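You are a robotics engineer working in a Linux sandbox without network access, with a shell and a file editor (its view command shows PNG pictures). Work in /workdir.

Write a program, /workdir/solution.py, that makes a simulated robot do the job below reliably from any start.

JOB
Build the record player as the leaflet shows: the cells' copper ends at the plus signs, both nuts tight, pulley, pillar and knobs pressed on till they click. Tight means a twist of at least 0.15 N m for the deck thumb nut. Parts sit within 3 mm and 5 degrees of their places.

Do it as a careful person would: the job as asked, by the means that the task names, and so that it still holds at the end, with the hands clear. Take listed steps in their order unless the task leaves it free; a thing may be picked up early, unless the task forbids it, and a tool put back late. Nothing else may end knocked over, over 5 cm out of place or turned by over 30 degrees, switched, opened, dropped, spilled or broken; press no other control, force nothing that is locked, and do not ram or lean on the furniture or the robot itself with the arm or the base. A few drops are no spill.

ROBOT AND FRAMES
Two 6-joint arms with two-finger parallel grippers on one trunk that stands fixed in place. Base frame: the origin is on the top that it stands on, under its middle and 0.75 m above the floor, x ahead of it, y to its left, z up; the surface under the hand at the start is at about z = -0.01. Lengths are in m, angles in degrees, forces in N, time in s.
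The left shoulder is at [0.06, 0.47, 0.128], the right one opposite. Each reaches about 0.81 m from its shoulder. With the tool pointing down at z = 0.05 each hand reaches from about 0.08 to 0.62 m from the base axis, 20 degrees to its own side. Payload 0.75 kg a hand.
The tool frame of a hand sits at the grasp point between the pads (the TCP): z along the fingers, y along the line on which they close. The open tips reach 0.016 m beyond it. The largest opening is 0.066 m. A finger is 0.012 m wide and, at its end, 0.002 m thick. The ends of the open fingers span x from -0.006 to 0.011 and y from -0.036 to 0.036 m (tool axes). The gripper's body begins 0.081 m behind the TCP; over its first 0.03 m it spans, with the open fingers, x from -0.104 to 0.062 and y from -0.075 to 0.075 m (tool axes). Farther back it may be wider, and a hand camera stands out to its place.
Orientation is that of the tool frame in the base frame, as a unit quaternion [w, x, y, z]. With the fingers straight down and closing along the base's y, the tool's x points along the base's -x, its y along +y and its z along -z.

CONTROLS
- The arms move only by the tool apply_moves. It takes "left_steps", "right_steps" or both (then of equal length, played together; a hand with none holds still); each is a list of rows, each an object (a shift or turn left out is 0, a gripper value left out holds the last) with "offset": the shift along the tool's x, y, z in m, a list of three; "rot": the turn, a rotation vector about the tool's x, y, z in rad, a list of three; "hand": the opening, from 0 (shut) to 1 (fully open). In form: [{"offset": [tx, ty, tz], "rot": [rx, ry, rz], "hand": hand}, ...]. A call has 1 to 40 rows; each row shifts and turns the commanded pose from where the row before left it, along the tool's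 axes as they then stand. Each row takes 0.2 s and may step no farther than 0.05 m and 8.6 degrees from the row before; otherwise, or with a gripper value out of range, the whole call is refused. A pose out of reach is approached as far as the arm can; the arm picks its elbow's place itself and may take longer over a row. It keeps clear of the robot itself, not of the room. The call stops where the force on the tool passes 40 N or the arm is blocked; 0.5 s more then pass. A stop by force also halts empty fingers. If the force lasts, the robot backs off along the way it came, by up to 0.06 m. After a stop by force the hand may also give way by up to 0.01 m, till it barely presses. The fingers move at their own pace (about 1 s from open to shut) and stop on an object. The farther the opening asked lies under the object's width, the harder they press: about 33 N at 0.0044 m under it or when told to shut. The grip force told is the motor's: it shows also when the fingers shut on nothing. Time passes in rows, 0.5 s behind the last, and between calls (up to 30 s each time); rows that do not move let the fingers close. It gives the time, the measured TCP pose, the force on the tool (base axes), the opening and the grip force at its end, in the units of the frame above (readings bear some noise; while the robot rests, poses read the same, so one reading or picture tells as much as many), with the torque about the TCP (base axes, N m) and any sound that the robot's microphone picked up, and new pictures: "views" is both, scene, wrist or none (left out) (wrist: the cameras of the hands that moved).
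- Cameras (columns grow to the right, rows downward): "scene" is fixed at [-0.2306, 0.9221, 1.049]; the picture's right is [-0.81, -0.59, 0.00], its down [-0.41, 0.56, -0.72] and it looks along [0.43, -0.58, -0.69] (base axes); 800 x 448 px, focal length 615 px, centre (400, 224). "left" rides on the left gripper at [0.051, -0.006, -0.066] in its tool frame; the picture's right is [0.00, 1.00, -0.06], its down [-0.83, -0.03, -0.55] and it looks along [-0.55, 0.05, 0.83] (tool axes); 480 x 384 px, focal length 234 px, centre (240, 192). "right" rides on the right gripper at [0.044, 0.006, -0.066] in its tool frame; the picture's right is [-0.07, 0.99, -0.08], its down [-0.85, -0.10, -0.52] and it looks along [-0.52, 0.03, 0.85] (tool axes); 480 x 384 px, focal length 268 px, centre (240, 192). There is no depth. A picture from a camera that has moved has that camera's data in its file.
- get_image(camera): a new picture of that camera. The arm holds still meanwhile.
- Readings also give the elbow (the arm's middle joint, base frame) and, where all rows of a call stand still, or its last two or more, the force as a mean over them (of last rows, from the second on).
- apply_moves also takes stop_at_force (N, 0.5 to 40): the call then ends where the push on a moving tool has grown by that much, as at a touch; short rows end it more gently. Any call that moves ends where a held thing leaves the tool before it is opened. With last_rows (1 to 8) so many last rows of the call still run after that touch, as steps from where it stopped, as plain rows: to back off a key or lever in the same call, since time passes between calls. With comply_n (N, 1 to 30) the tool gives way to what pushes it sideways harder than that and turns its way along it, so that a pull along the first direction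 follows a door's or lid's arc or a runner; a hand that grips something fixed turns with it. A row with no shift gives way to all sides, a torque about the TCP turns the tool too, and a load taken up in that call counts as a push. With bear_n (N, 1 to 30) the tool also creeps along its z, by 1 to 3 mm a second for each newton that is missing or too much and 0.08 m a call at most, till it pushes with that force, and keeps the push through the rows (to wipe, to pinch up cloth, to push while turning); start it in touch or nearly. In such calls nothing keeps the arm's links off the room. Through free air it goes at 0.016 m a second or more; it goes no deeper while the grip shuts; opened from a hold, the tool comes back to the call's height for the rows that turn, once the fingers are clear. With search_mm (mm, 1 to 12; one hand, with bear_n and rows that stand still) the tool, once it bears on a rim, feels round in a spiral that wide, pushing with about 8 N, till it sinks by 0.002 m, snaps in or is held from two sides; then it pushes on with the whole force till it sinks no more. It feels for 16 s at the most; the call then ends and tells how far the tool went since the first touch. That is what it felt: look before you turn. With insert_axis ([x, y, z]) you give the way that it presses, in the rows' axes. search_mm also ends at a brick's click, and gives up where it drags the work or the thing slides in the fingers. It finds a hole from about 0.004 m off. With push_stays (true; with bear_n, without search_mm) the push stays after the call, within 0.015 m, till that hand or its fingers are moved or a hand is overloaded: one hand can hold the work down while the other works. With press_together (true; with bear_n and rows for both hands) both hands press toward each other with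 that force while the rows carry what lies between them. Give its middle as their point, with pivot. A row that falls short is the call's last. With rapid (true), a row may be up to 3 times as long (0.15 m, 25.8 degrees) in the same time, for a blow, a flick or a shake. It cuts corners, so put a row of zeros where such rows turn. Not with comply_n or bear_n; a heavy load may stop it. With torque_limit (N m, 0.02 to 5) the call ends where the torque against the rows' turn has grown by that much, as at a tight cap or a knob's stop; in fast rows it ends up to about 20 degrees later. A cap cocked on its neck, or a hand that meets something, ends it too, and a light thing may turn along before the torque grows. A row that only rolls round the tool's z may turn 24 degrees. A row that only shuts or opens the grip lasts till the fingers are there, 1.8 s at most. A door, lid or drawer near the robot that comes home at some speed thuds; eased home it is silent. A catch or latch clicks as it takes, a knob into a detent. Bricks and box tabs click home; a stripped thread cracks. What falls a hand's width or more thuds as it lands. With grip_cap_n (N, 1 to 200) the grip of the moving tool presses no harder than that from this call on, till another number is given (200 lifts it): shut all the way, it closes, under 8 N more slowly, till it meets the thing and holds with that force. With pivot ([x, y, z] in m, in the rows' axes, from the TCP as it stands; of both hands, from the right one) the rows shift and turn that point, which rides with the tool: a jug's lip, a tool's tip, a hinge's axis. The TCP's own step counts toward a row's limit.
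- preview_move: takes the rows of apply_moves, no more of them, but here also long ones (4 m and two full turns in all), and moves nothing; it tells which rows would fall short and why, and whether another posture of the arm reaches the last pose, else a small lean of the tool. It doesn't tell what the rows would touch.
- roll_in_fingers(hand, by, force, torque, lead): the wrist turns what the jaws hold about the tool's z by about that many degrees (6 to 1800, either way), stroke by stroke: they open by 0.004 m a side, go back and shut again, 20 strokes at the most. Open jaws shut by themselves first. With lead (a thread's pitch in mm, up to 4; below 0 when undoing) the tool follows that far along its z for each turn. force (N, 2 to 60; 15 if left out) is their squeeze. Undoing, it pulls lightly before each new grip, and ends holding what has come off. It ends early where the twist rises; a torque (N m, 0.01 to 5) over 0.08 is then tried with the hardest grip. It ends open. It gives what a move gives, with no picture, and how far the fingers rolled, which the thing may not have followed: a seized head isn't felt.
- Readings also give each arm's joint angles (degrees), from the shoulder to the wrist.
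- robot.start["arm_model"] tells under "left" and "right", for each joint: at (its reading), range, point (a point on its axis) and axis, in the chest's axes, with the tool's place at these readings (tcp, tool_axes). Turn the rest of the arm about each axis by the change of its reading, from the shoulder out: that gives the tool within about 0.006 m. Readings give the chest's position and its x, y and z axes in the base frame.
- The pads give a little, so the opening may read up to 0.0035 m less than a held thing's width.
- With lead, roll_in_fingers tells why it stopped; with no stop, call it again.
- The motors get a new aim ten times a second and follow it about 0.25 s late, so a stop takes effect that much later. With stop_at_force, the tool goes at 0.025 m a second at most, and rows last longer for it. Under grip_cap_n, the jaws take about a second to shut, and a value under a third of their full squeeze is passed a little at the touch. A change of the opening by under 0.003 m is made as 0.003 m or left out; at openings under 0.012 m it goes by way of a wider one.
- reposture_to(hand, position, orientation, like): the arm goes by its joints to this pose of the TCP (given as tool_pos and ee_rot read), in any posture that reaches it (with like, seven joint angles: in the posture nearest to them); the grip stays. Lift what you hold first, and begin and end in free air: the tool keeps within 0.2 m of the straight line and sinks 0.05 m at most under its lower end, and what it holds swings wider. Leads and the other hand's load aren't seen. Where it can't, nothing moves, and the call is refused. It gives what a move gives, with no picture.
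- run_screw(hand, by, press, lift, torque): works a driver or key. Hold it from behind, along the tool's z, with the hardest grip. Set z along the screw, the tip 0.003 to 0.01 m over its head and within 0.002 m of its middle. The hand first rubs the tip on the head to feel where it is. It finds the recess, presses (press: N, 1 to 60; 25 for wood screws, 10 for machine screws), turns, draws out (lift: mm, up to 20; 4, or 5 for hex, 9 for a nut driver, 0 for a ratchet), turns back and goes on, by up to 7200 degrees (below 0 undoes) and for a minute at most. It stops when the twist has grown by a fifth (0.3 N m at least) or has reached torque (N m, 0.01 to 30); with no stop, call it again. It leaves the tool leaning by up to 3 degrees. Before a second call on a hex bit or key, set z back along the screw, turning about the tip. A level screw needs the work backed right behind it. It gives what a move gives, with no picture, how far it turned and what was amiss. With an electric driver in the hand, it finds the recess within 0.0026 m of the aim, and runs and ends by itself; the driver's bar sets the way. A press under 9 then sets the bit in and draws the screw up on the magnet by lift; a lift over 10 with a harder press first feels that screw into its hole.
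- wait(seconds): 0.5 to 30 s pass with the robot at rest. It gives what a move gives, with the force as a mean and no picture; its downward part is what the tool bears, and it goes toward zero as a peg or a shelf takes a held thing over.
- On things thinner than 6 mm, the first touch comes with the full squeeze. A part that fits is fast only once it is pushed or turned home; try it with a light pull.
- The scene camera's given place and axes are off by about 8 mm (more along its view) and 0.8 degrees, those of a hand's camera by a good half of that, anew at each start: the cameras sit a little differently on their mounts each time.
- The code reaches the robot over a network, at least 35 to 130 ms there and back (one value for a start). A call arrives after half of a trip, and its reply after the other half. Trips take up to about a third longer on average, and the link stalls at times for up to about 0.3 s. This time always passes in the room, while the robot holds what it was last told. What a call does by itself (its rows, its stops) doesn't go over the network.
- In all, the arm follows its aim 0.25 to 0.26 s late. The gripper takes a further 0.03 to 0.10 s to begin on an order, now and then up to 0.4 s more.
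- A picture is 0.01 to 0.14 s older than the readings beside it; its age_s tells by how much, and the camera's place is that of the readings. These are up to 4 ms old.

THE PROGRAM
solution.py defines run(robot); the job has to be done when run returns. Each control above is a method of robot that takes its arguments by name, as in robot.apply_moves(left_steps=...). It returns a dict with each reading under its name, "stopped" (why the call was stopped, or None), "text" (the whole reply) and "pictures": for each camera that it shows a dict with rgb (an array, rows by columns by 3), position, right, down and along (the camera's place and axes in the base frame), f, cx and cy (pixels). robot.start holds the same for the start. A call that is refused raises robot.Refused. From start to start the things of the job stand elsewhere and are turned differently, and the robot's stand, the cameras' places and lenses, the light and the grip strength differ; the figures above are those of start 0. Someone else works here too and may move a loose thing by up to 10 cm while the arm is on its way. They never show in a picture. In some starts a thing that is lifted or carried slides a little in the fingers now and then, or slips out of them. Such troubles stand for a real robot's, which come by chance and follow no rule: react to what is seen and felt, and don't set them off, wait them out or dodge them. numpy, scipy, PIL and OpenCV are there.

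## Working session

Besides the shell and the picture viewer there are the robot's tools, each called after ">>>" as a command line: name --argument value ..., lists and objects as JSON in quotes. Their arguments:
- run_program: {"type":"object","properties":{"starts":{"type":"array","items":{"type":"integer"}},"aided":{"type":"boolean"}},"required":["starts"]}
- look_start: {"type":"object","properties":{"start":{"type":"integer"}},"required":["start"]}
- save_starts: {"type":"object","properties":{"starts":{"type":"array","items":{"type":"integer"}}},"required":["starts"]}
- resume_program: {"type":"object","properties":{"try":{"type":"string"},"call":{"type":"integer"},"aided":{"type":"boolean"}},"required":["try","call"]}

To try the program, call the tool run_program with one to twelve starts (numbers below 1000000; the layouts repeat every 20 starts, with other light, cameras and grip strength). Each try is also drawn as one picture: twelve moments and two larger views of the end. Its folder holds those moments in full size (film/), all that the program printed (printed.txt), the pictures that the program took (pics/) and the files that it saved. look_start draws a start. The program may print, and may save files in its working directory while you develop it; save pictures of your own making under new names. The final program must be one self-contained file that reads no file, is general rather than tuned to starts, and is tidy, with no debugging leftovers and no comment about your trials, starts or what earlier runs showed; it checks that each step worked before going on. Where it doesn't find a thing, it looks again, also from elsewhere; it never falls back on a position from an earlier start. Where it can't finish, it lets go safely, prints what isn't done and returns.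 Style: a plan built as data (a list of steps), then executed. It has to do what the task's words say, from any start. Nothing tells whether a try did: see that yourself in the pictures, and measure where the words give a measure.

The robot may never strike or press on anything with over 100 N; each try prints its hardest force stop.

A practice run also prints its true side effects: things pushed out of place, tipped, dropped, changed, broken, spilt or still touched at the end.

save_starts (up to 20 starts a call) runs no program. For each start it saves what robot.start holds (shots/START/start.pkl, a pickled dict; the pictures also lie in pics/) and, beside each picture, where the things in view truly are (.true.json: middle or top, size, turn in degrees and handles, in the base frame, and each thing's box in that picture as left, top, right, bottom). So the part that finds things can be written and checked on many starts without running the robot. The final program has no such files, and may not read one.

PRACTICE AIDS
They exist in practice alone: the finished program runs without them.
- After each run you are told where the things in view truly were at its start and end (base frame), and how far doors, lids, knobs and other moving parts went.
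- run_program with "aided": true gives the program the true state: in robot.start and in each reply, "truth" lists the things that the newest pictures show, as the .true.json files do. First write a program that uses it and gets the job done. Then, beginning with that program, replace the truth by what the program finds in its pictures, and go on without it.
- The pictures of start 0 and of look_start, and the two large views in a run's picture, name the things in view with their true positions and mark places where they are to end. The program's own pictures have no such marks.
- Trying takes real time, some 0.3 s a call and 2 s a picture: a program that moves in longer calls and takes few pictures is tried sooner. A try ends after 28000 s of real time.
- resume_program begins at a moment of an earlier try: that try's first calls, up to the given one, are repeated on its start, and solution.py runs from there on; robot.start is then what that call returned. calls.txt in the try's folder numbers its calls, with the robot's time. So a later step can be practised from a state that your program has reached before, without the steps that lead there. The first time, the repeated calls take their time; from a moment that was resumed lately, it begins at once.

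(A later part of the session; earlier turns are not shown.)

>>> run_program --starts '[0,1,2,3,4,6,9,12,13,14,16,18]' --aided true

```text
start 0: the program ran to its end; ended at 147 s after 75 calls; force stops 0; side effects: none; picture: runs/008_start0/film.png
truly, at the start (base frame, m): record player case middle [0.435, 0.076, 0.033], turned -90.0 degrees; turntable motor middle [0.237, -0.114, 0.028], turned -93.0 degrees; small loudspeaker middle [0.2, -0.255, 0.016], turned -124.0 degrees; baby cell middle [0.301, 0.166, 0.014], turned -93.0 degrees; baby cell middle [0.259, 0.093, 0.014], turned 87.0 degrees; deck plate middle [0.397, 0.37, 0.026], turned 167.0 degrees; idler wheel middle [0.316, -0.173, 0.007], turned -93.0 degrees; turntable platter middle [0.448, -0.184, 0.014], turned 166.0 degrees; tone arm middle [0.151, 0.172, -0.001], turned -128.0 degrees; counterweight middle [0.222, 0.283, 0.01], turned 93.0 degrees; deck thumb nut middle [0.404, -0.327, 0.008], turned 165.0 degrees; deck thumb nut middle [0.462, -0.323, 0.008], turned 124.0 degrees; motor pulley middle [0.315, -0.109, 0.008], turned -93.0 degrees; tone arm pillar middle [0.335, -0.225, 0.013], turned -171.0 degrees; push-on control cap middle [0.246, -0.331, 0.01], turned -50.0 degrees; push-on control cap middle [0.342, -0.356, -0.002], turned -175.0 degrees
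truly, at the end (base frame, m): record player case middle [0.435, 0.076, 0.033], turned -90.0 degrees; turntable motor middle [0.237, -0.114, 0.028], turned -93.0 degrees; small loudspeaker middle [0.2, -0.255, 0.016], turned -124.0 degrees; baby cell middle [0.301, 0.166, 0.014], turned -93.0 degrees; baby cell middle [0.259, 0.093, 0.014], turned 87.0 degrees; deck plate middle [0.397, 0.37, 0.026], turned 167.0 degrees; idler wheel middle [0.316, -0.173, 0.007], turned -93.0 degrees; turntable platter middle [0.448, -0.184, 0.014], turned 166.0 degrees; tone arm middle [0.151, 0.172, -0.001], turned -128.0 degrees; counterweight middle [0.222, 0.283, 0.01], turned 93.0 degrees; deck thumb nut middle [0.404, -0.327, 0.008], turned 165.0 degrees; deck thumb nut middle [0.462, -0.323, 0.008], turned 124.0 degrees; motor pulley middle [0.315, -0.109, 0.008], turned -93.0 degrees; tone arm pillar middle [0.335, -0.225, 0.013], turned -171.0 degrees; push-on control cap middle [0.246, -0.331, 0.01], turned -50.0 degrees; push-on control cap middle [0.342, -0.356, -0.002], turned -175.0 degrees

start 1: the program ran to its end; ended at 149 s after 75 calls; force stops 0; side effects: none; picture: runs/008_start1/film.png
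truly, at the start (base frame, m): record player case middle [0.36, -0.003, 0.032], turned -101.0 degrees; turntable motor middle [0.148, -0.153, 0.027], turned -103.0 degrees; small loudspeaker middle [0.135, -0.229, 0.015], turned -103.0 degrees; baby cell middle [0.136, 0.177, 0.003], turned -40.0 degrees; baby cell middle [0.128, 0.102, 0.003], turned 74.0 degrees; deck plate middle [0.377, 0.273, 0.026], turned 168.0 degrees; idler wheel middle [0.215, -0.222, 0.007], turned -103.0 degrees; turntable platter middle [0.321, -0.241, 0.014], turned 120.0 degrees; tone arm middle [0.238, 0.007, 0.011], turned 167.0 degrees; counterweight middle [0.32, 0.167, 0.011], turned 167.0 degrees; deck thumb nut middle [0.282, -0.368, 0.008], turned 71.0 degrees; deck thumb nut middle [0.316, -0.377, 0.008], turned -98.0 degrees; motor pulley middle [0.224, -0.161, 0.008], turned -103.0 degrees; tone arm pillar middle [0.224, -0.289, 0.021], turned -172.0 degrees; push-on control cap middle [0.091, -0.354, 0.01], turned -34.0 degrees; push-on control cap middle [0.215, -0.372, 0.01], turned -97.0 degrees
truly, at the end (base frame, m): record player case middle [0.36, -0.003, 0.032], turned -101.0 degrees; turntable motor middle [0.148, -0.153, 0.027], turned -103.0 degrees; small loudspeaker middle [0.135, -0.229, 0.015], turned -103.0 degrees; baby cell middle [0.136, 0.177, 0.003], turned -40.0 degrees; baby cell middle [0.128, 0.102, 0.003], turned 74.0 degrees; deck plate middle [0.377, 0.273, 0.026], turned 168.0 degrees; idler wheel middle [0.215, -0.222, 0.007], turned -103.0 degrees; turntable platter middle [0.321, -0.241, 0.014], turned 120.0 degrees; tone arm middle [0.238, 0.007, 0.011], turned 167.0 degrees; counterweight middle [0.32, 0.167, 0.011], turned 167.0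 degrees; deck thumb nut middle [0.282, -0.368, 0.008], turned 71.0 degrees; deck thumb nut middle [0.316, -0.377, 0.008], turned -98.0 degrees; motor pulley middle [0.224, -0.161, 0.008], turned -103.0 degrees; tone arm pillar middle [0.224, -0.289, 0.021], turned -172.0 degrees; push-on control cap middle [0.091, -0.354, 0.01], turned -34.0 degrees; push-on control cap middle [0.215, -0.372, 0.01], turned -97.0 degrees

start 2: the program ran to its end; ended at 147 s after 75 calls; force stops 0; side effects: none; picture: runs/008_start2/film.png
truly, at the start (base frame, m): record player case middle [0.424, -0.004, 0.04], turned -89.0 degrees; turntable motor middle [0.224, -0.203, 0.035], turned -90.0 degrees; small loudspeaker middle [0.252, -0.465, 0.011], turned 66.0 degrees; baby cell middle [0.228, 0.137, 0.022], turned 2.0 degrees; baby cell middle [0.154, 0.075, 0.016], turned 7.0 degrees; deck plate middle [0.359, 0.279, 0.034], turned 180.0 degrees; idler wheel middle [0.307, -0.257, 0.014], turned -90.0 degrees; turntable platter middle [0.439, -0.295, 0.021], turned 59.0 degrees; tone arm middle [0.279, -0.021, 0.018], turned 180.0 degrees; counterweight middle [0.187, 0.021, 0.017], turned 30.0 degrees; deck thumb nut middle [0.47, -0.402, 0.015], turned -107.0 degrees; deck thumb nut middle [0.321, -0.416, 0.015], turned 88.0 degrees; motor pulley middle [0.303, -0.193, 0.015], turned -90.0 degrees; tone arm pillar middle [0.348, -0.293, 0.02], turned 31.0 degrees; push-on control cap middle [0.28, -0.298, 0.017], turned -104.0 degrees; push-on control cap middle [0.4, -0.386, 0.017], turned 60.0 degrees
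truly, at the end (base frame, m): record player case middle [0.424, -0.004, 0.04], turned -89.0 degrees; turntable motor middle [0.224, -0.203, 0.035], turned -90.0 degrees; small loudspeaker middle [0.252, -0.465, 0.011], turned 66.0 degrees; baby cell middle [0.228, 0.137, 0.022], turned 2.0 degrees; baby cell middle [0.154, 0.075, 0.016], turned 7.0 degrees; deck plate middle [0.359, 0.279, 0.034], turned 180.0 degrees; idler wheel middle [0.307, -0.257, 0.014], turned -90.0 degrees; turntable platter middle [0.439, -0.295, 0.021], turned 59.0 degrees; tone arm middle [0.279, -0.021, 0.018], turned 180.0 degrees; counterweight middle [0.187, 0.021, 0.017], turned 30.0 degrees; deck thumb nut middle [0.47, -0.402, 0.015], turned -107.0 degrees; deck thumb nut middle [0.321, -0.416, 0.015], turned 88.0 degrees; motor pulley middle [0.303, -0.193, 0.015], turned -90.0 degrees; tone arm pillar middle [0.348, -0.293, 0.02], turned 31.0 degrees; push-on control cap middle [0.28, -0.298, 0.017], turned -104.0 degrees; push-on control cap middle [0.4, -0.386, 0.017], turned 60.0 degrees

start 3: the program ran to its end; ended at 149 s after 75 calls; force stops 0; side effects: none; picture: runs/008_start3/film.png
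truly, at the start (base frame, m): record player case middle [0.391, 0.032, 0.037], turned -81.0 degrees; turntable motor middle [0.188, -0.149, 0.032], turned -92.0 degrees; small loudspeaker middle [0.095, -0.253, 0.008], turned -69.0 degrees; baby cell middle [0.101, 0.108, 0.007], turned -62.0 degrees; baby cell middle [0.206, 0.056, 0.019], turned 88.0 degrees; deck plate middle [0.35, 0.303, 0.03], turned -174.0 degrees; idler wheel middle [0.268, -0.205, 0.011], turned -92.0 degrees; turntable platter middle [0.388, -0.246, 0.018], turned 123.0 degrees; tone arm middle [0.248, 0.025, 0.015], turned 178.0 degrees; counterweight middle [0.137, 0.107, 0.002], turned -116.0 degrees; deck thumb nut middle [0.328, -0.37, 0.012], turned 92.0 degrees; deck thumb nut middle [0.448, -0.35, 0.012], turned -161.0 degrees; motor pulley middle [0.265, -0.143, 0.012], turned -92.0 degrees; tone arm pillar middle [0.265, -0.272, 0.029], turned 108.0 degrees; push-on control cap middle [0.197, -0.336, 0.014], turned -74.0 degrees; push-on control cap middle [0.279, -0.359, 0.014], turned -123.0 degrees
truly, at the end (base frame, m): record player case middle [0.391, 0.032, 0.037], turned -81.0 degrees; turntable motor middle [0.188, -0.149, 0.032], turned -92.0 degrees; small loudspeaker middle [0.095, -0.253, 0.008], turned -69.0 degrees; baby cell middle [0.101, 0.108, 0.007], turned -62.0 degrees; baby cell middle [0.206, 0.056, 0.019], turned 88.0 degrees; deck plate middle [0.35, 0.303, 0.03], turned -174.0 degrees; idler wheel middle [0.268, -0.205, 0.011], turned -92.0 degrees; turntable platter middle [0.388, -0.246, 0.018], turned 123.0 degrees; tone arm middle [0.248, 0.025, 0.015], turned 178.0 degrees; counterweight middle [0.137, 0.107, 0.002], turned -116.0 degrees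; deck thumb nut middle [0.328, -0.37, 0.012], turned 92.0 degrees; deck thumb nut middle [0.448, -0.35, 0.012], turned -161.0 degrees; motor pulley middle [0.265, -0.143, 0.012], turned -92.0 degrees; tone arm pillar middle [0.265, -0.272, 0.029], turned 108.0 degrees; push-on control cap middle [0.197, -0.336, 0.014], turned -74.0 degrees; push-on control cap middle [0.279, -0.359, 0.014], turned -123.0 degrees

start 4: the program ran to its end; ended at 147 s after 75 calls; force stops 0; side effects: none; picture: runs/008_start4/film.png
truly, at the start (base frame, m): record player case middle [0.426, 0.004, 0.039], turned -94.0 degrees; turntable motor middle [0.236, -0.163, 0.034], turned -91.0 degrees; small loudspeaker middle [0.169, -0.372, 0.011], turned -69.0 degrees; baby cell middle [0.248, 0.12, 0.021], turned 89.0 degrees; baby cell middle [0.248, 0.04, 0.021], turned 89.0 degrees; deck plate middle [0.372, 0.315, 0.033], turned 4.0 degrees; idler wheel middle [0.316, -0.216, 0.014], turned -91.0 degrees; turntable platter middle [0.438, -0.259, 0.021], turned -41.0 degrees; tone arm middle [0.175, 0.105, 0.006], turned 4.0 degrees; counterweight middle [0.233, -0.054, 0.017], turned -91.0 degrees; deck thumb nut middle [0.347, -0.348, 0.015], turned 84.0 degrees; deck thumb nut middle [0.424, -0.426, 0.003], turned -49.0 degrees; motor pulley middle [0.312, -0.155, 0.015], turned -91.0 degrees; tone arm pillar middle [0.316, -0.282, 0.031], turned 18.0 degrees; push-on control cap middle [0.238, -0.312, 0.017], turned 75.0 degrees; push-on control cap middle [0.468, -0.432, 0.005], turned 179.0 degrees
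truly, at the end (base frame, m): record player case middle [0.426, 0.004, 0.039], turned -94.0 degrees; turntable motor middle [0.236, -0.163, 0.034], turned -91.0 degrees; small loudspeaker middle [0.169, -0.372, 0.011], turned -69.0 degrees; baby cell middle [0.248, 0.12, 0.021], turned 89.0 degrees; baby cell middle [0.248, 0.04, 0.021], turned 89.0 degrees; deck plate middle [0.372, 0.315, 0.033], turned 4.0 degrees; idler wheel middle [0.316, -0.216, 0.014], turned -91.0 degrees; turntable platter middle [0.438, -0.259, 0.021], turned -41.0 degrees; tone arm middle [0.175, 0.105, 0.006], turned 4.0 degrees; counterweight middle [0.233, -0.054, 0.017], turned -91.0 degrees; deck thumb nut middle [0.347, -0.348, 0.015], turned 84.0 degrees; deck thumb nut middle [0.424, -0.426, 0.003], turned -49.0 degrees; motor pulley middle [0.312, -0.155, 0.015], turned -91.0 degrees; tone arm pillar middle [0.316, -0.282, 0.031], turned 18.0 degrees; push-on control cap middle [0.238, -0.312, 0.017], turned 75.0 degrees; push-on control cap middle [0.468, -0.432, 0.005], turned 179.0 degrees

start 6: the program ran to its end; ended at 148 s after 75 calls; force stops 0; side effects: none; picture: runs/008_start6/film.png
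truly, at the start (base frame, m): record player case middle [0.426, -0.029, 0.041], turned -80.0 degrees; turntable motor middle [0.286, -0.246, 0.036], turned -80.0 degrees; small loudspeaker middle [0.23, -0.406, 0.013], turned -66.0 degrees; baby cell middle [0.104, 0.151, 0.012], turned 49.0 degrees; baby cell middle [0.211, -0.055, 0.023], turned -70.0 degrees; deck plate middle [0.322, 0.242, 0.035], turned -167.0 degrees; idler wheel middle [0.374, -0.283, 0.016], turned -80.0 degrees; turntable platter middle [0.51, -0.26, 0.023], turned 49.0 degrees; tone arm middle [0.306, -0.065, 0.02], turned -170.0 degrees; counterweight middle [0.166, -0.079, 0.008], turned -30.0 degrees; deck thumb nut middle [0.433, -0.41, 0.017], turned 99.0 degrees; deck thumb nut middle [0.618, -0.376, 0.011], turned 142.0 degrees; motor pulley middle [0.358, -0.223, 0.017], turned -80.0 degrees; tone arm pillar middle [0.386, -0.348, 0.033], turned -80.0 degrees; push-on control cap middle [0.311, -0.473, 0.007], turned -39.0 degrees; push-on control cap middle [0.569, -0.376, 0.019], turned 148.0 degrees
truly, at the end (base frame, m): record player case middle [0.426, -0.029, 0.041], turned -80.0 degrees; turntable motor middle [0.286, -0.246, 0.036], turned -80.0 degrees; small loudspeaker middle [0.23, -0.406, 0.013], turned -66.0 degrees; baby cell middle [0.104, 0.151, 0.012], turned 49.0 degrees; baby cell middle [0.211, -0.055, 0.023], turned -70.0 degrees; deck plate middle [0.322, 0.242, 0.035], turned -167.0 degrees; idler wheel middle [0.374, -0.283, 0.016], turned -80.0 degrees; turntable platter middle [0.51, -0.26, 0.023], turned 49.0 degrees; tone arm middle [0.306, -0.065, 0.02], turned -170.0 degrees; counterweight middle [0.166, -0.079, 0.008], turned -30.0 degrees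; deck thumb nut middle [0.433, -0.41, 0.017], turned 99.0 degrees; deck thumb nut middle [0.618, -0.376, 0.011], turned 142.0 degrees; motor pulley middle [0.358, -0.223, 0.017], turned -80.0 degrees; tone arm pillar middle [0.386, -0.348, 0.033], turned -80.0 degrees; push-on control cap middle [0.311, -0.473, 0.007], turned -39.0 degrees; push-on control cap middle [0.569, -0.376, 0.019], turned 148.0 degrees

start 9: the program ran to its end; ended at 147 s after 75 calls; force stops 0; side effects: none; picture: runs/008_start9/film.png
truly, at the start (base frame, m): record player case middle [0.37, -0.013, 0.04], turned -105.0 degrees; turntable motor middle [0.153, -0.147, 0.035], turned -103.0 degrees; small loudspeaker middle [0.033, -0.327, 0.012], turned -42.0 degrees; baby cell middle [0.194, 0.133, 0.022], turned -78.0 degrees; baby cell middle [0.108, 0.073, 0.011], turned 109.0 degrees; deck plate middle [0.392, 0.294, 0.034], turned 165.0 degrees; idler wheel middle [0.219, -0.216, 0.015], turned -103.0 degrees; turntable platter middle [0.333, -0.243, 0.022], turned -109.0 degrees; tone arm middle [0.244, 0.012, 0.019], turned 167.0 degrees; counterweight middle [0.201, 0.021, 0.019], turned 36.0 degrees; deck thumb nut middle [0.226, -0.382, 0.016], turned 179.0 degrees; deck thumb nut middle [0.357, -0.38, 0.016], turned 0.0 degrees; motor pulley middle [0.229, -0.155, 0.016], turned -103.0 degrees; tone arm pillar middle [0.204, -0.281, 0.032], turned -103.0 degrees; push-on control cap middle [0.169, -0.395, 0.006], turned -24.0 degrees; push-on control cap middle [0.368, -0.441, 0.006], turned -114.0 degrees
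truly, at the end (base frame, m): record player case middle [0.37, -0.013, 0.04], turned -105.0 degrees; turntable motor middle [0.153, -0.147, 0.035], turned -103.0 degrees; small loudspeaker middle [0.033, -0.327, 0.012], turned -42.0 degrees; baby cell middle [0.194, 0.133, 0.022], turned -78.0 degrees; baby cell middle [0.108, 0.073, 0.011], turned 109.0 degrees; deck plate middle [0.392, 0.294, 0.034], turned 165.0 degrees; idler wheel middle [0.219, -0.216, 0.015], turned -103.0 degrees; turntable platter middle [0.333, -0.243, 0.022], turned -109.0 degrees; tone arm middle [0.244, 0.012, 0.019], turned 167.0 degrees; counterweight middle [0.201, 0.021, 0.019], turned 36.0 degrees; deck thumb nut middle [0.226, -0.382, 0.016], turned 179.0 degrees; deck thumb nut middle [0.357, -0.38, 0.016], turned 0.0 degrees; motor pulley middle [0.229, -0.155, 0.016], turned -103.0 degrees; tone arm pillar middle [0.204, -0.281, 0.032], turned -103.0 degrees; push-on control cap middle [0.169, -0.395, 0.006], turned -24.0 degrees; push-on control cap middle [0.368, -0.441, 0.006], turned -114.0 degrees

start 12: the program ran to its end; ended at 148 s after 75 calls; force stops 0; side effects: none; picture: runs/008_start12/film.png
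truly, at the start (base frame, m): record player case middle [0.416, 0.002, 0.037], turned -92.0 degrees; turntable motor middle [0.232, -0.179, 0.032], turned -92.0 degrees; small loudspeaker middle [0.196, -0.301, 0.02], turned -113.0 degrees; baby cell middle [0.166, 0.143, 0.008], turned -85.0 degrees; baby cell middle [0.201, 0.028, 0.019], turned 22.0 degrees; deck plate middle [0.378, 0.287, 0.031], turned -177.0 degrees; idler wheel middle [0.31, -0.234, 0.012], turned -92.0 degrees; turntable platter middle [0.455, -0.248, 0.019], turned -93.0 degrees; tone arm middle [0.291, -0.007, 0.016], turned 178.0 degrees; counterweight middle [0.146, 0.065, 0.004], turned -36.0 degrees; deck thumb nut middle [0.377, -0.381, 0.013], turned -67.0 degrees; deck thumb nut middle [0.425, -0.433, 0.002], turned -91.0 degrees; tone arm pillar middle [0.282, -0.291, 0.026], turned -160.0 degrees; push-on control cap middle [0.263, -0.418, 0.006], turned -18.0 degrees; push-on control cap middle [0.331, -0.417, 0.003], turned 65.0 degrees; grey project board middle [0.362, 0.004, 0.007], turned -92.0 degrees
truly, at the end (base frame, m): record player case middle [0.416, 0.002, 0.037], turned -92.0 degrees; turntable motor middle [0.232, -0.179, 0.032], turned -92.0 degrees; small loudspeaker middle [0.196, -0.301, 0.02], turned -113.0 degrees; baby cell middle [0.201, 0.028, 0.019], turned 22.0 degrees; deck plate middle [0.378, 0.287, 0.031], turned -177.0 degrees; idler wheel middle [0.31, -0.234, 0.012], turned -92.0 degrees; turntable platter middle [0.455, -0.248, 0.019], turned -93.0 degrees; tone arm middle [0.291, -0.007, 0.016], turned 178.0 degrees; counterweight middle [0.146, 0.065, 0.004], turned -36.0 degrees; deck thumb nut middle [0.377, -0.381, 0.013], turned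 -67.0 degrees; deck thumb nut middle [0.425, -0.433, 0.002], turned -91.0 degrees; motor pulley middle [0.307, -0.173, 0.013], turned -92.0 degrees; tone arm pillar middle [0.282, -0.291, 0.026], turned -160.0 degrees; push-on control cap middle [0.263, -0.418, 0.006], turned -18.0 degrees; push-on control cap middle [0.331, -0.417, 0.003], turned 65.0 degrees

start 13: the program ran to its end; ended at 149 s after 75 calls; force stops 0; side effects: none; picture: runs/008_start13/film.png
truly, at the start (base frame, m): record player case middle [0.407, -0.019, 0.042], turned -79.0 degrees; turntable motor middle [0.264, -0.248, 0.037], turned -79.0 degrees; small loudspeaker middle [0.285, -0.497, 0.013], turned 77.0 degrees; baby cell middle [0.242, 0.027, 0.024], turned -152.0 degrees; baby cell middle [0.232, -0.039, 0.024], turned 101.0 degrees; deck plate middle [0.281, 0.251, 0.036], turned -165.0 degrees; idler wheel middle [0.481, -0.37, 0.016], turned 132.0 degrees; turntable platter middle [0.483, -0.263, 0.024], turned 167.0 degrees; tone arm middle [0.147, 0.032, 0.014], turned 41.0 degrees; counterweight middle [0.128, -0.089, 0.008], turned 119.0 degrees; deck thumb nut middle [0.464, -0.431, 0.017], turned 64.0 degrees; deck thumb nut middle [0.595, -0.381, 0.017], turned 169.0 degrees; motor pulley middle [0.339, -0.223, 0.017], turned -79.0 degrees; tone arm pillar middle [0.392, -0.334, 0.031], turned 83.0 degrees; push-on control cap middle [0.276, -0.385, 0.019], turned 27.0 degrees; push-on control cap middle [0.447, -0.396, 0.019], turned -67.0 degrees
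truly, at the end (base frame, m): record player case middle [0.407, -0.019, 0.042], turned -79.0 degrees; turntable motor middle [0.264, -0.248, 0.037], turned -79.0 degrees; small loudspeaker middle [0.285, -0.497, 0.013], turned 77.0 degrees; baby cell middle [0.242, 0.027, 0.024], turned -152.0 degrees; baby cell middle [0.232, -0.039, 0.024], turned 101.0 degrees; deck plate middle [0.281, 0.251, 0.036], turned -165.0 degrees; idler wheel middle [0.481, -0.37, 0.016], turned 132.0 degrees; turntable platter middle [0.483, -0.263, 0.024], turned 167.0 degrees; tone arm middle [0.147, 0.032, 0.014], turned 41.0 degrees; counterweight middle [0.128, -0.089, 0.008], turned 119.0 degrees; deck thumb nut middle [0.464, -0.431, 0.017], turned 64.0 degrees; deck thumb nut middle [0.595, -0.381, 0.017], turned 169.0 degrees; motor pulley middle [0.339, -0.223, 0.017], turned -79.0 degrees; tone arm pillar middle [0.392, -0.334, 0.031], turned 83.0 degrees; push-on control cap middle [0.276, -0.385, 0.019], turned 27.0 degrees; push-on control cap middle [0.447, -0.396, 0.019], turned -67.0 degrees

start 14: the program ran to its end; ended at 147 s after 75 calls; force stops 0; side effects: none; picture: runs/008_start14/film.png
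truly, at the start (base frame, m): record player case middle [0.327, 0.038, 0.036], turned -104.0 degrees; turntable motor middle [0.098, -0.107, 0.032], turned -104.0 degrees; small loudspeaker middle [0.088, -0.19, 0.019], turned 40.0 degrees; baby cell middle [0.047, 0.19, 0.006], turned 63.0 degrees; baby cell middle [0.16, 0.096, 0.018], turned 76.0 degrees; deck plate middle [0.36, 0.309, 0.03], turned 176.0 degrees; idler wheel middle [0.166, -0.181, 0.01], turned -104.0 degrees; turntable platter middle [0.271, -0.211, 0.018], turned -14.0 degrees; tone arm middle [0.196, 0.056, 0.014], turned 166.0 degrees; counterweight middle [0.121, 0.005, 0.014], turned -104.0 degrees; deck thumb nut middle [0.171, -0.289, 0.011], turned 32.0 degrees; deck thumb nut middle [0.294, -0.348, 0.011], turned 21.0 degrees; motor pulley middle [0.177, -0.117, 0.011], turned -104.0 degrees; tone arm pillar middle [0.154, -0.223, 0.025], turned -78.0 degrees; push-on control cap middle [0.035, -0.207, 0.013], turned -23.0 degrees; push-on control cap middle [0.2, -0.381, 0.001], turned 103.0 degrees
truly, at the end (base frame, m): record player case middle [0.327, 0.038, 0.036], turned -104.0 degrees; turntable motor middle [0.098, -0.107, 0.032], turned -104.0 degrees; small loudspeaker middle [0.088, -0.19, 0.019], turned 40.0 degrees; baby cell middle [0.047, 0.19, 0.006], turned 63.0 degrees; baby cell middle [0.16, 0.096, 0.018], turned 76.0 degrees; deck plate middle [0.36, 0.309, 0.03], turned 176.0 degrees; idler wheel middle [0.166, -0.181, 0.01], turned -104.0 degrees; turntable platter middle [0.271, -0.211, 0.018], turned -14.0 degrees; tone arm middle [0.196, 0.056, 0.014], turned 166.0 degrees; counterweight middle [0.121, 0.005, 0.014], turned -104.0 degrees; deck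 thumb nut middle [0.171, -0.289, 0.011], turned 32.0 degrees; deck thumb nut middle [0.294, -0.348, 0.011], turned 21.0 degrees; motor pulley middle [0.177, -0.117, 0.011], turned -104.0 degrees; tone arm pillar middle [0.154, -0.223, 0.025], turned -78.0 degrees; push-on control cap middle [0.035, -0.207, 0.013], turned -23.0 degrees; push-on control cap middle [0.2, -0.381, 0.001], turned 103.0 degrees

start 16: the program ran to its end; ended at 148 s after 75 calls; force stops 0; side effects: none; picture: runs/008_start16/film.png
truly, at the start (base frame, m): record player case middle [0.402, 0.003, 0.037], turned -105.0 degrees; turntable motor middle [0.181, -0.135, 0.032], turned -100.0 degrees; small loudspeaker middle [0.066, -0.267, 0.008], turned 169.0 degrees; baby cell middle [0.253, 0.202, 0.019], turned 165.0 degrees; baby cell middle [0.12, 0.113, 0.007], turned -41.0 degrees; deck plate middle [0.382, 0.325, 0.03], turned 165.0 degrees; idler wheel middle [0.254, -0.202, 0.011], turned -100.0 degrees; turntable platter middle [0.363, -0.221, 0.018], turned -13.0 degrees; tone arm middle [0.264, 0.035, 0.015], turned 170.0 degrees; counterweight middle [0.186, 0.075, 0.015], turned 161.0 degrees; deck thumb nut middle [0.339, -0.381, 0.012], turned 111.0 degrees; deck thumb nut middle [0.374, -0.354, 0.012], turned 119.0 degrees; motor pulley middle [0.26, -0.138, 0.012], turned -100.0 degrees; tone arm pillar middle [0.264, -0.263, 0.019], turned -10.0 degrees; push-on control cap middle [0.178, -0.376, 0.002], turned 140.0 degrees; push-on control cap middle [0.428, -0.423, 0.002], turned 25.0 degrees
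truly, at the end (base frame, m): record player case middle [0.402, 0.003, 0.037], turned -105.0 degrees; turntable motor middle [0.181, -0.135, 0.032], turned -100.0 degrees; small loudspeaker middle [0.066, -0.267, 0.008], turned 169.0 degrees; baby cell middle [0.12, 0.113, 0.007], turned -41.0 degrees; deck plate middle [0.382, 0.325, 0.03], turned 165.0 degrees; idler wheel middle [0.254, -0.202, 0.011], turned -100.0 degrees; turntable platter middle [0.363, -0.221, 0.018], turned -13.0 degrees; tone arm middle [0.264, 0.035, 0.015], turned 170.0 degrees; counterweight middle [0.186, 0.075, 0.015], turned 161.0 degrees; deck thumb nut middle [0.339, -0.381, 0.012], turned 111.0 degrees; deck thumb nut middle [0.374, -0.354, 0.012], turned 119.0 degrees; motor pulley middle [0.26, -0.138, 0.012], turned -100.0 degrees; tone arm pillar middle [0.264, -0.263, 0.019], turned -10.0 degrees; push-on control cap middle [0.178, -0.376, 0.002], turned 140.0 degrees; push-on control cap middle [0.428, -0.423, 0.002], turned 25.0 degrees

start 18: the program ran to its end; ended at 146 s after 75 calls; force stops 0; side effects: none; picture: runs/008_start18/film.png
truly, at the start (base frame, m): record player case middle [0.461, -0.015, 0.038], turned 103.0 degrees; turntable motor middle [0.279, -0.212, 0.033], turned -84.0 degrees; small loudspeaker middle [0.294, -0.457, 0.013], turned -11.0 degrees; baby cell middle [0.256, 0.132, 0.019], turned -91.0 degrees; baby cell middle [0.188, -0.004, 0.014], turned 14.0 degrees; deck plate middle [0.358, 0.284, 0.031], turned -174.0 degrees; idler wheel middle [0.387, -0.224, 0.012], turned 67.0 degrees; turntable platter middle [0.507, -0.253, 0.019], turned 26.0 degrees; tone arm middle [0.313, -0.024, 0.016],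 turned -174.0 degrees; counterweight middle [0.179, 0.126, 0.004], turned 175.0 degrees; deck thumb nut middle [0.421, -0.358, 0.013], turned -26.0 degrees; deck thumb nut middle [0.51, -0.374, 0.013], turned 22.0 degrees; motor pulley middle [0.356, -0.193, 0.013], turned -84.0 degrees; tone arm pillar middle [0.369, -0.3, 0.026], turned 152.0 degrees; push-on control cap middle [0.217, -0.372, 0.003], turned 136.0 degrees; push-on control cap middle [0.473, -0.432, 0.005], turned -54.0 degrees
truly, at the end (base frame, m): record player case middle [0.461, -0.015, 0.038], turned 103.0 degrees; turntable motor middle [0.279, -0.212, 0.033], turned -84.0 degrees; small loudspeaker middle [0.294, -0.457, 0.013], turned -11.0 degrees; baby cell middle [0.256, 0.132, 0.019], turned -91.0 degrees; baby cell middle [0.188, -0.004, 0.014], turned 14.0 degrees; deck plate middle [0.358, 0.284, 0.031], turned -174.0 degrees; idler wheel middle [0.387, -0.224, 0.012], turned 67.0 degrees; turntable platter middle [0.507, -0.253, 0.019], turned 26.0 degrees; tone arm middle [0.313, -0.024, 0.016], turned -174.0 degrees; counterweight middle [0.179, 0.126, 0.004], turned 175.0 degrees; deck thumb nut middle [0.421, -0.358, 0.013], turned -26.0 degrees; deck thumb nut middle [0.51, -0.374, 0.013], turned 22.0 degrees; motor pulley middle [0.356, -0.193, 0.013], turned -84.0 degrees; tone arm pillar middle [0.369, -0.3, 0.026], turned 152.0 degrees; push-on control cap middle [0.217, -0.372, 0.003], turned 136.0 degrees; push-on control cap middle [0.473, -0.432, 0.005], turned -54.0 degrees
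```

```bash
cd /workdir && cat dev/kfit.py dev/m_finger2.py dev/m_parts.py dev/m_case.py dev/measure.py
```

```text
import sys; sys.path.insert(0,'/workdir')
from xlib import *
from scipy.optimize import least_squares
np.set_printoptions(precision=2,suppress=True,linewidth=200)
def frames(h,q):
    R1=rz(q[0]); s=SH[h]; e=s+R1@ry(q[1]+A1)[:,2]*L1
    R3=R1@ry(q[1]+q[2]); w=e+R3[:,2]*L2; R4=R3@rz(q[3]); R=R4@ry(q[4])@rz(q[5])
    return np.array([s,s,e,w,w,w]),np.array([[0,0,1],R1[:,1],R1[:,1],R3[:,2],R4[:,1],R[:,2]]),w+R[:,2]*L3,R
def grav(h,q):
    P,A,p,R=frames(h,q)
    ms=[(0.8,P[0]+0.68*(P[2]-P[0]),2),(0.74,P[2]+0.63*(P[3]-P[2]),3),(0.8,P[3]+R@[-0.012,0,0.085],6)]
    t=np.zeros(6)
    for m,c,k in ms: t[:k]+=(np.cross(c-P[:k],[0,0,-9.81*m])*A[:k]).sum(1)
    return t
def load(d):
    B=pickle.load(open(d+'/ba.pkl','rb')); out=[]
    S,n0=pickle.load(open(d+'/sys.pkl','rb')); cm={s[2]['t']:(s[1],S[i-1][1]) for i,s in enumerate(S)}
    for i in range(len(B['H'])):
        if B['cnt'][i]<30: continue
        h=['left','right'][B['H'][i]]; q=joints(B['read'][i],h); P,A,p,R=frames(h,q); c0,R0=B['C'][i]
        y=np.r_[B['cp'][i]-c0,rv(B['cR'][i]@R0.T)]
        J=np.c_[np.cross(A,c0-P),A].T; qc,qp=cm[B['read'][i]['t']]
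        out.append(dict(k=B['H'][i],h=h,q=q,y=y,J=J,g=grav(h,q),c=c0,R=R,dq=qc-qp,p=p,e=qc-q))
    return out
def sk(v): return np.cross(np.eye(3),v)
def fit(D,terms,show=True):
    rows=[];Y=[];W=np.r_[[1/.001]*3,[1/.003]*3]
    for o in D:
        G=np.zeros((6,7)); G[:3,:3]=np.eye(3); G[:3,3:6]=-sk(o['c']); G[3:,3:6]=np.eye(3); G[:3,6]=o['c']
        T={'off':(o['J'],.05),'flex':(o['J']*o['g'],.05),'sgn':(o['J']*np.tanh(o['g']/0.05),.03),'dir':(o['J']*np.tanh(o['dq']/0.01),.03),
           'cam':(np.block([[o['R'],np.zeros((3,3))],[np.zeros((3,3)),o['R']]]),np.r_[[.003]*3,[.006]*3]),
           'base':(np.block([[np.eye(3),-sk(o['c']-SH[o['h']])],[np.zeros((3,3)),np.eye(3)]]),np.r_[[.003]*3,[.01]*3]),
           'gain':(o['J']*(o['q']-[0,0,1.4,0,1.57,0]),.02)}
        M=np.hstack([T[t][0]*T[t][1] for t in terms]); sig=np.concatenate([np.ones(6)*T[t][1] for t in terms]); Z=np.zeros_like(M)
        rows.append(np.hstack([G*.1]+([M,Z] if o['k']==0 else [Z,M]))*W[:,None]); Y.append(o['y']*W)
    A=np.vstack(rows);Y=np.concatenate(Y); w=np.ones(len(Y))
    for it in range(8):
        x=np.linalg.solve(A.T@(A*w[:,None])+np.eye(A.shape[1]),A.T@(Y*w)); r=Y-A@x; w=1/(1+(r/2)**2)
    r=r.reshape(-1,6)/W
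    print(terms,'mad mm',np.median(abs(r[:,:3]),0)*1480,'deg',np.degrees(np.median(abs(r[:,3:]),0))*1.48)
    if show:
        print(' gauge',x[:7]*100)
        for k in(0,1):
            v=(x[7:].reshape(2,-1)[k]*sig).reshape(-1,6)
            for t,u in zip(terms,v): print('  ',k,t,np.degrees(u) if t not in('cam','base') else np.r_[u[:3]*1000,np.degrees(u[3:])])
    return r,x
if __name__=='__main__':
  for st in(9,13,16):
    D=load(f'runs/005_start{st}')
    for k in(0,1): Y=np.array([o['y'] for o in D if o['k']==k]); print(st,k,len(Y),Y[:,:3].mean(0)*1000,Y[:,:3].std(0)*1000,np.degrees(Y[:,3:].mean(0)),np.degrees(Y[:,3:].std(0)))
    for t in(['off','cam'],['off','cam','flex'],['off','cam','flex','sgn'],['off','cam','flex','dir']): fit(D,t,False)
    fit(D,['off','cam','flex','sgn','dir','gain'],st==13)
from measure import *
from types import SimpleNamespace as NS
def fing(P,s):
    p=NS(**P); sh=Shape(1,1.5)
    for k in(1,-1):
        n0=len(sh.edges); y=k*p.y; Y=k*(p.y+p.dy)
        sh.line((p.x0,y,p.z),(p.x1,y,p.z)).line((p.x0,y,p.z),(p.x2,Y,-35))
        sh.line((p.x1,y+k*p.t0,p.z),(p.x3,Y+k*p.t1,-20))
        sh.line((p.x1*.6+p.x3*.4,y,p.z*.6-8),(p.x3,Y,-20),crease=.3)
        sh.line((p.vx,y,p.vz),(p.v0,Y,-30),crease=.5).line((p.vx,y,p.vz),(p.v1,Y,-35))
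        sh.edges[n0:,6:12]=np.tile(-k*EY,2)
    return sh
P=dict(y=33,dy=0,z=16,x0=-2,x1=8,x2=-11.3,t0=1.2,x3=17,t1=12,vx=4.3,vz=-5.5,v0=-1,v1=12)
obs=[[View(im.round(),f,(240,192),T),np.eye(4),1] for im,f,T in pickle.load(open('/workdir/tmp/fc.pkl','rb'))]
P1=shapefit(fing,P,obs,('y','dy'),(8,6,5,4,3,3,2,2,2,1.5,1.5),tr=(.7*MM,.15*DEG),sig=3)
for o in obs: print(to_twist(o[1])*np.repeat([1000,1/DEG],3))
ims=[overlay(o[0],[(fing(P1,1),o[1])],k=1) for o in obs[:2]]
obs=[]
for st in range(20):
    d=pickle.load(open(f'/workdir/shots/{st}/start.pkl','rb'))
    for h in HANDS:
        m=d['arm_model'][h]; T=pose(d[h+'_tool_pos'],np.array(m['tool_axes']).T); p=d['pictures'][h]
        T=pose(d[h+'_tool_pos'],vw.qR(d[h+'_ee_rot']))
        obs.append([View(p['rgb'],p['f'],(240,192),inverse(T)@pose(p['position'],np.array([p['right'],p['down'],p['along']]).T)),np.eye(4),1])
D=[]
for v,T,_ in obs:
    f=fit_shape(fing(P1,1),[v],T,trusting(T,3*MM,.4*DEG),(24,16,10,6,4,2,1.5)); D.append(np.r_[(apply(inverse(f.pose),v.pose[:3,3])-v.pose[:3,3])*1000,rotvec(f.pose[:3,:3])/DEG,f.support])
D=np.array(D); print(np.median(D,0),D.mean(0),D.std(0),np.sort(D[:,6])[:10])
mont(ims,2,'/workdir/tmp/a.png')
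from measure import *
from types import SimpleNamespace as NS
def S(s): return Shape(s,1.5)
def motor(P,s): p=NS(**P); return S(s).lathe([(0,0,'steel'),(p.r,0,'steel'),(p.r,p.b0,'blue'),(p.r,p.b1,'steel'),(p.r,p.h,'steel'),(p.r2,p.h,'steel'),(p.r2,p.h2,'steel'),(p.r3,p.h2,'steel'),(p.r3,p.h3,'steel'),(0,p.h3,None)],rounding=p.q)
def ring(P,s): p=NS(**P); return S(s).lathe([(0,0,'black'),(p.ri,0,'brass'),(p.r,0,'brass'),(p.r,p.h,'brass'),(p.ri,p.h,'black'),(0,p.h,None)],rounding=p.q)
def idler(P,s): p=NS(**P); return S(s).lathe([(0,0,'red'),(p.r,0,'red'),(p.r,p.h,'red'),(p.r2,p.h,'steel'),(p.ri,p.h,'black'),(0,p.h,None)],rounding=p.q)
def knob(P,s): p=NS(**P); return S(s).lathe([(0,0,'brown'),(p.r,0,'brown'),(p.r,p.h,'brown'),(0,p.h,None)],rounding=p.q)
def pillar(P,s): p=NS(**P); return S(s).lathe([(0,0,'steel'),(p.r0,0,'steel'),(p.r0,p.h0,'dark'),(p.r,p.h0,'dark'),(p.r,p.h,'dark'),(p.r2,p.h,'steel'),(p.r2,p.h2,'steel'),(0,p.h2,None)],rounding=p.q)
def speaker(P,s): p=NS(**P); return S(s).lathe([(0,0,'dark'),(14,0,'dark'),(14,10,'dark'),(p.r-2,p.h0,'steel'),(p.r,p.h0,'steel'),(p.r,p.h,'steel'),(p.r2,p.h,'dark'),(0,p.h,None)],rounding=p.q)
def platter(P,s): p=NS(**P); return Shape(s,3).lathe([(0,0,'steel'),(p.r,0,'steel'),(p.r,p.h,'steel'),(p.r1,p.h,'dark'),(p.r1,p.h1,'dark'),(p.r2,p.h1,'steel'),(p.r2,p.h2,'steel'),(p.r3,p.h2,'steel'),(p.r3,p.h3,'steel'),(0,p.h3,None)],rounding=p.q)
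def cell(P,s): p=NS(**P); return S(s).lathe([(0,-25,'teal'),(p.r,-25,'teal'),(p.r,p.b,'copper'),(p.r,p.h,'copper'),(0,p.h,None)],axis=EX,rounding=p.q)
def cw(P,s): p=NS(**P); return S(s).lathe([(0,-p.h,'black'),(p.ri,-p.h,'brass'),(p.r,-p.h,'brass'),(p.r,p.h,'brass'),(p.ri,p.h,'black'),(0,p.h,None)],axis=EY,rounding=p.q)
def arm(P,s):
    p=NS(**P); sh=S(s).lathe([(0,0,'steel'),(p.r,0,'steel'),(p.r,p.h,'steel'),(0,p.h,None)],rounding=p.q)
    sh.lathe([(p.rt,p.y1,'steel'),(p.rt,-8,None)],(0,0,p.z),EY).lathe([(p.rs,8,'steel'),(p.rs,p.ys,'steel'),(0,p.ys,None)],(0,0,p.zs),EY,rounding=p.q)
    return sh.block((-p.w,p.y0,p.z0),(p.w,p.y1,p.z1),'red',rounding=p.q)
PARTS={'turntable motor':(motor,dict(r=15,b0=8,b1=17,h=25,r2=4.5,h2=43,r3=2.5,h3=52.5,q=.8),(0,0,26.2)),
'deck thumb nut':(ring,dict(r=12.5,h=12,ri=3,q=.8),(0,0,6)),'motor pulley':(ring,dict(r=7,h=12,ri=2.5,q=.8),(0,0,6)),
'idler wheel':(idler,dict(r=16,h=10,r2=11,ri=3.3,q=.8),(0,0,5)),'push-on control cap':(knob,dict(r=11,h=16,q=1),(0,0,8)),
'tone arm pillar':(pillar,dict(r0=5,h0=9,r=11,h=27,r2=3,h2=40,q=.8),(0,0,20)),'small loudspeaker':(speaker,dict(r=26,h0=20,h=28,r2=23,q=.8),(0,0,14)),
'turntable platter':(platter,dict(r=78,h=8,r1=75,h1=9.5,r2=16,h2=22,r3=3,h3=25,q=.8),(0,0,12.5)),
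'baby cell':(cell,dict(r=13,b=9,h=24,q=.8),(0,0,0)),'counterweight':(cw,dict(r=9,h=7,ri=3.3,q=.8),(0,0,0)),
'tone arm':(arm,dict(r=9,h=18,rt=4,z=10,rs=3,ys=26,zs=10,w=8,y0=-122,y1=-98,z0=2,z1=13,q=.8),(0,-48,9))}
if __name__=='__main__':
  W={st:getviews(st) for st in SC}; ims=[]
  for name,(B,P,mid) in PARTS.items():
    obs=[]
    for st in SC:
        for t in truth(st):
            if t['name']!=name or t['tilt']>0: continue
            T=pose(t['centre'],turn(EZ*t['yaw']*DEG))@pose(-np.array(mid)*MM*SC[st]); sh=B(P,SC[st])
            V=[o[0] for o in near([[v,T,0] for v in W[st]],6)]
            if len(V)<3: continue
            f=max((fit_shape(sh,V,shifted(T,(a*MM,b*MM,0)),trusting(T,(.01,.01,.003),(.01,.01,.1)),(5,3,2),slack=.0007) for a in(-5,0,5) for b in(-5,0,5)),key=lambda f:f.support)
            obs+=[[v,f.pose,SC[st]] for v in V]
    obs=near(obs,10); print(name,len(obs),end=' ')
    P=shapefit(B,P,obs,(),(3,2,2,1.5,1.5),tr=(.6*MM,.3*DEG))
    ims+=[overlay(o[0],[(B(P,o[2]),o[1])],240) for o in obs[:2]]
    for V in W.values():
        for v in V: v._slopes=None
  mont(ims,8,'/workdir/tmp/b.png')
from measure import *
from types import SimpleNamespace as NS
def case(P,s):
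    p=NS(**P); sh=Shape(s,5.0)
    sh.tray((0,0),(p.a,p.b),p.wall,p.z0,p.fl,p.top,'wood')
    sh.polygon([(i*(p.a-p.wall),j*(p.b-p.wall),p.fl) for i,j in SQUARE])
    sh.spacing=3
    for k in(1,-1):
        sh.tray((p.hx,k*p.hy),(p.ha,p.hb),p.hw,p.fl,p.fl,p.ht,'black')
        sh.polygon([(p.px+i*p.ph,k*p.hy+j*p.ph,p.pz) for i,j in SQUARE])
        sh.polygon([(p.mx+i*p.ph,k*p.hy+j*p.ph,p.pz) for i,j in SQUARE])
        sh.block((k*p.bx,-k*p.by,p.fl),(k*(p.a-p.wall),-k*(p.b-p.wall),p.bt),'pine')
        sh.lathe([(p.sr,p.bt,'steel'),(p.sr,p.st,'steel'),(0,p.st,None)],(k*p.sx,-k*p.sy,0),rounding=1)
    for x,y,r,ri,t in((p.ox,p.oy,p.orr,p.ori,p.ot),(p.kx,p.ky,p.kr,p.kri,p.kt)):
        sh.lathe([(r+5,p.fl,None),(r,p.fl,'black'),(r,t,'black'),(ri,t,'black'),(ri,p.fl,None),(0,p.fl,None)],(x,y,0),filled=False)
    return sh
PC=dict(a=140,b=100,wall=8,z0=4,top=45,fl=10,hx=-58,hy=36,ha=29.5,hb=17.5,hw=4,ht=22,px=-18,ph=9,pz=10,mx=-102,bx=112,by=72,bt=45,sr=3,st=63,sx=122,sy=82,ox=62,oy=65,orr=18.5,ori=15.5,ot=20,kx=70,ky=-20,kr=17.5,kri=14.5,kt=17)
def deck(P,s):
    p=NS(**P); sh=Shape(s,6.0)
    sh.block((-p.a,-p.b,-p.t),(p.a,p.b,0),'cream'); sh.spacing=2
    for x,y,r in((p.sx,-p.sy,p.sr),(-p.sx,p.sy,p.sr),(p.ox,p.oy,p.orr),(p.px,p.py,p.pr)): sh.circle((x,y,0),r)
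    sh.lathe([(p.br+3,0,None),(p.br,0,'steel'),(p.br,p.bh,'steel'),(0,p.bh,None)],(p.bx,p.by,0),rounding=p.bq)
    for x,y,c,ch,r,h in((p.ix,p.iy,p.ic,p.ich,p.ir,p.ih),(p.k1,p.ky,p.kc,p.kch,p.kr,p.kh),(p.k2,p.ky,p.kc,p.kch,p.kr,p.kh)):
        sh.lathe([(c+3,0,None),(c,0,'steel'),(c,ch,'steel'),(r,ch,'steel'),(r,h,'steel'),(0,h,None)],(x,y,0),rounding=.5)
    sh.block((p.rx-p.ra,p.ry-p.rb,0),(p.rx+p.ra,p.ry+p.rb,p.rh),'black')
    for k in(1,-1): sh.block((p.rx+k*p.rg,p.ry-p.rb,p.rh),(p.rx+k*p.ra,p.ry+p.rb,p.rt),'black')
    return sh
PD=dict(a=140,b=100,t=4,sx=122,sy=82,sr=3.75,ox=62,oy=65,orr=6.2,px=108,py=54,pr=5.2,bx=-35,by=5,br=11,bh=15,bq=1,ix=37,iy=65,ic=6,ich=3,ir=2.5,ih=14,k1=36,k2=76,ky=-80,kc=6,kch=2,kr=3,kh=12,rx=108,ry=-12,ra=8,rb=4,rh=22,rg=5,rt=30)
if __name__=='__main__':
  ims=[]
  for name,B,P,dz,fx in(('record player case',case,PC,0,("a","top")),('deck plate',deck,PD,.004,('a',))):
    obs=[]
    for st in(13,16):
        V=getviews(st); t=[t for t in truth(st) if t['name']==name][0]
        T=pose(np.r_[t['centre'][:2],t['foot_top_z'][0]+dz],turn(EZ*t['yaw']*DEG)); sh=B(P,SC[st])
        V=sorted(V,key=lambda v:-len(visible_outline(v,sh,T)[0])/norm(v.pose[:3,3]-T[:3,3]))[:20 if B is case else 12]
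        f=fit_shape(sh,V,T,trusting(T,.01,.05),(12,9,6,4,3),slack=.001); print(st,to_twist(inverse(T)@f.pose)*1000,f.support)
        obs+=[[v,f.pose,SC[st]] for v in V]
    P=shapefit(B,P,obs,fx,(3,2,2,2,1.5,1.5,1.5))
    ims+=[overlay(o[0],[(B(P,o[2]),o[1])],k=1.5) for o in obs[1:2]]
  mont(ims,2,'/workdir/tmp/a.png')
import sys; sys.path.insert(0,'/workdir/dev')
import views as vw
from core import *
def getviews(st):
    f=f'/workdir/tmp/bav{st}.pkl'
    if not os.path.exists(f): pickle.dump(vw.baviews(st),open(f,'wb'))
    out=[]
    for v in pickle.load(open(f,'rb')):
        w=View(v['rgb'],v['f'],(240,192),pose(v['p'],v['R'])); w.free=v['mask']; w.hand=v['h']; out.append(w)
    return out
def shapefit(build,P,obs,fixed=(),reaches=(5,4,3,2,2,1.5,1.5),tr=(2*MM,.5*DEG),sig=1.5):
    """obs: list of [view,pose,scale]; per-observation pose is loosely tied to its initial value"""
    keys=[k for k in P if k not in fixed]; P=dict(P); P0=dict(P); init=[o[1].copy() for o in obs]
    for reach in reaches:
        S={s:[build(P,s)]+[build({**P,k:P[k]+1e-5},s) for k in keys] for s in {o[2] for o in obs}}
        A=np.eye(len(keys))/sig**2; b=np.array([P0[k]-P[k] for k in keys])/sig**2; sup=[]
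        for o,T0 in zip(obs,init):
            v,T,s=o; sh=S[s][0]; I=trusting(T,*tr)
            f=fit_shape(sh,[v],T,I,(reach,),expected=T0); T=o[1]=f.pose; sup.append(f.support)
            i,p,n,w=visible_outline(v,sh,T,(),reach)
            if len(i)<10: continue
            u=v.project(apply(T,p)); off,cl=find_edges(v,u,n,reach); eye=apply(inverse(T),v.pose[:3,3])
            J=np.array([dot(v.project(apply(T,x.outline(eye,.01)[0][i]))-u,n)/1e-5 for x in S[s][1:]]).T
            K=np.array([dot(v.project(apply(T@from_twist(e*1e-6),p))-u,n)/1e-6 for e in np.eye(6)]).T
            W=w*cl/(1+(off/(.5*reach))**2)**2/(.4*reach)**2; d=to_twist(inverse(T)@T0)
            KK=np.linalg.inv(K.T@(K*W[:,None])+I); JK=J.T@(K*W[:,None])
            A+=J.T@(J*W[:,None])-JK@KK@JK.T; b+=J.T@(W*off)-JK@KK@(K.T@(W*off)+I@d)
            v._slopes=None if len(obs)>60 else v._slopes
        x=np.linalg.solve(A,b)
        for k,d in zip(keys,x): P[k]+=d*1.3
    sd=np.sqrt(np.diag(np.linalg.inv(A)))
    print('support %.2f'%np.mean(sup),' '.join(f'{k}={P[k]:.2f}'+('?' if e>.15 else '') for k,e in zip(keys,sd)))
    return P
def near(obs,n,pt=(0,0,0)):
    obs=[o for o in obs if o[0].shows(apply(o[1],np.array([pt])))[0]]
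    return sorted(obs,key=lambda o:norm(o[0].pose[:3,3]-apply(o[1],pt)))[:n]
SC={9:.951,13:.9835,16:.979}
```

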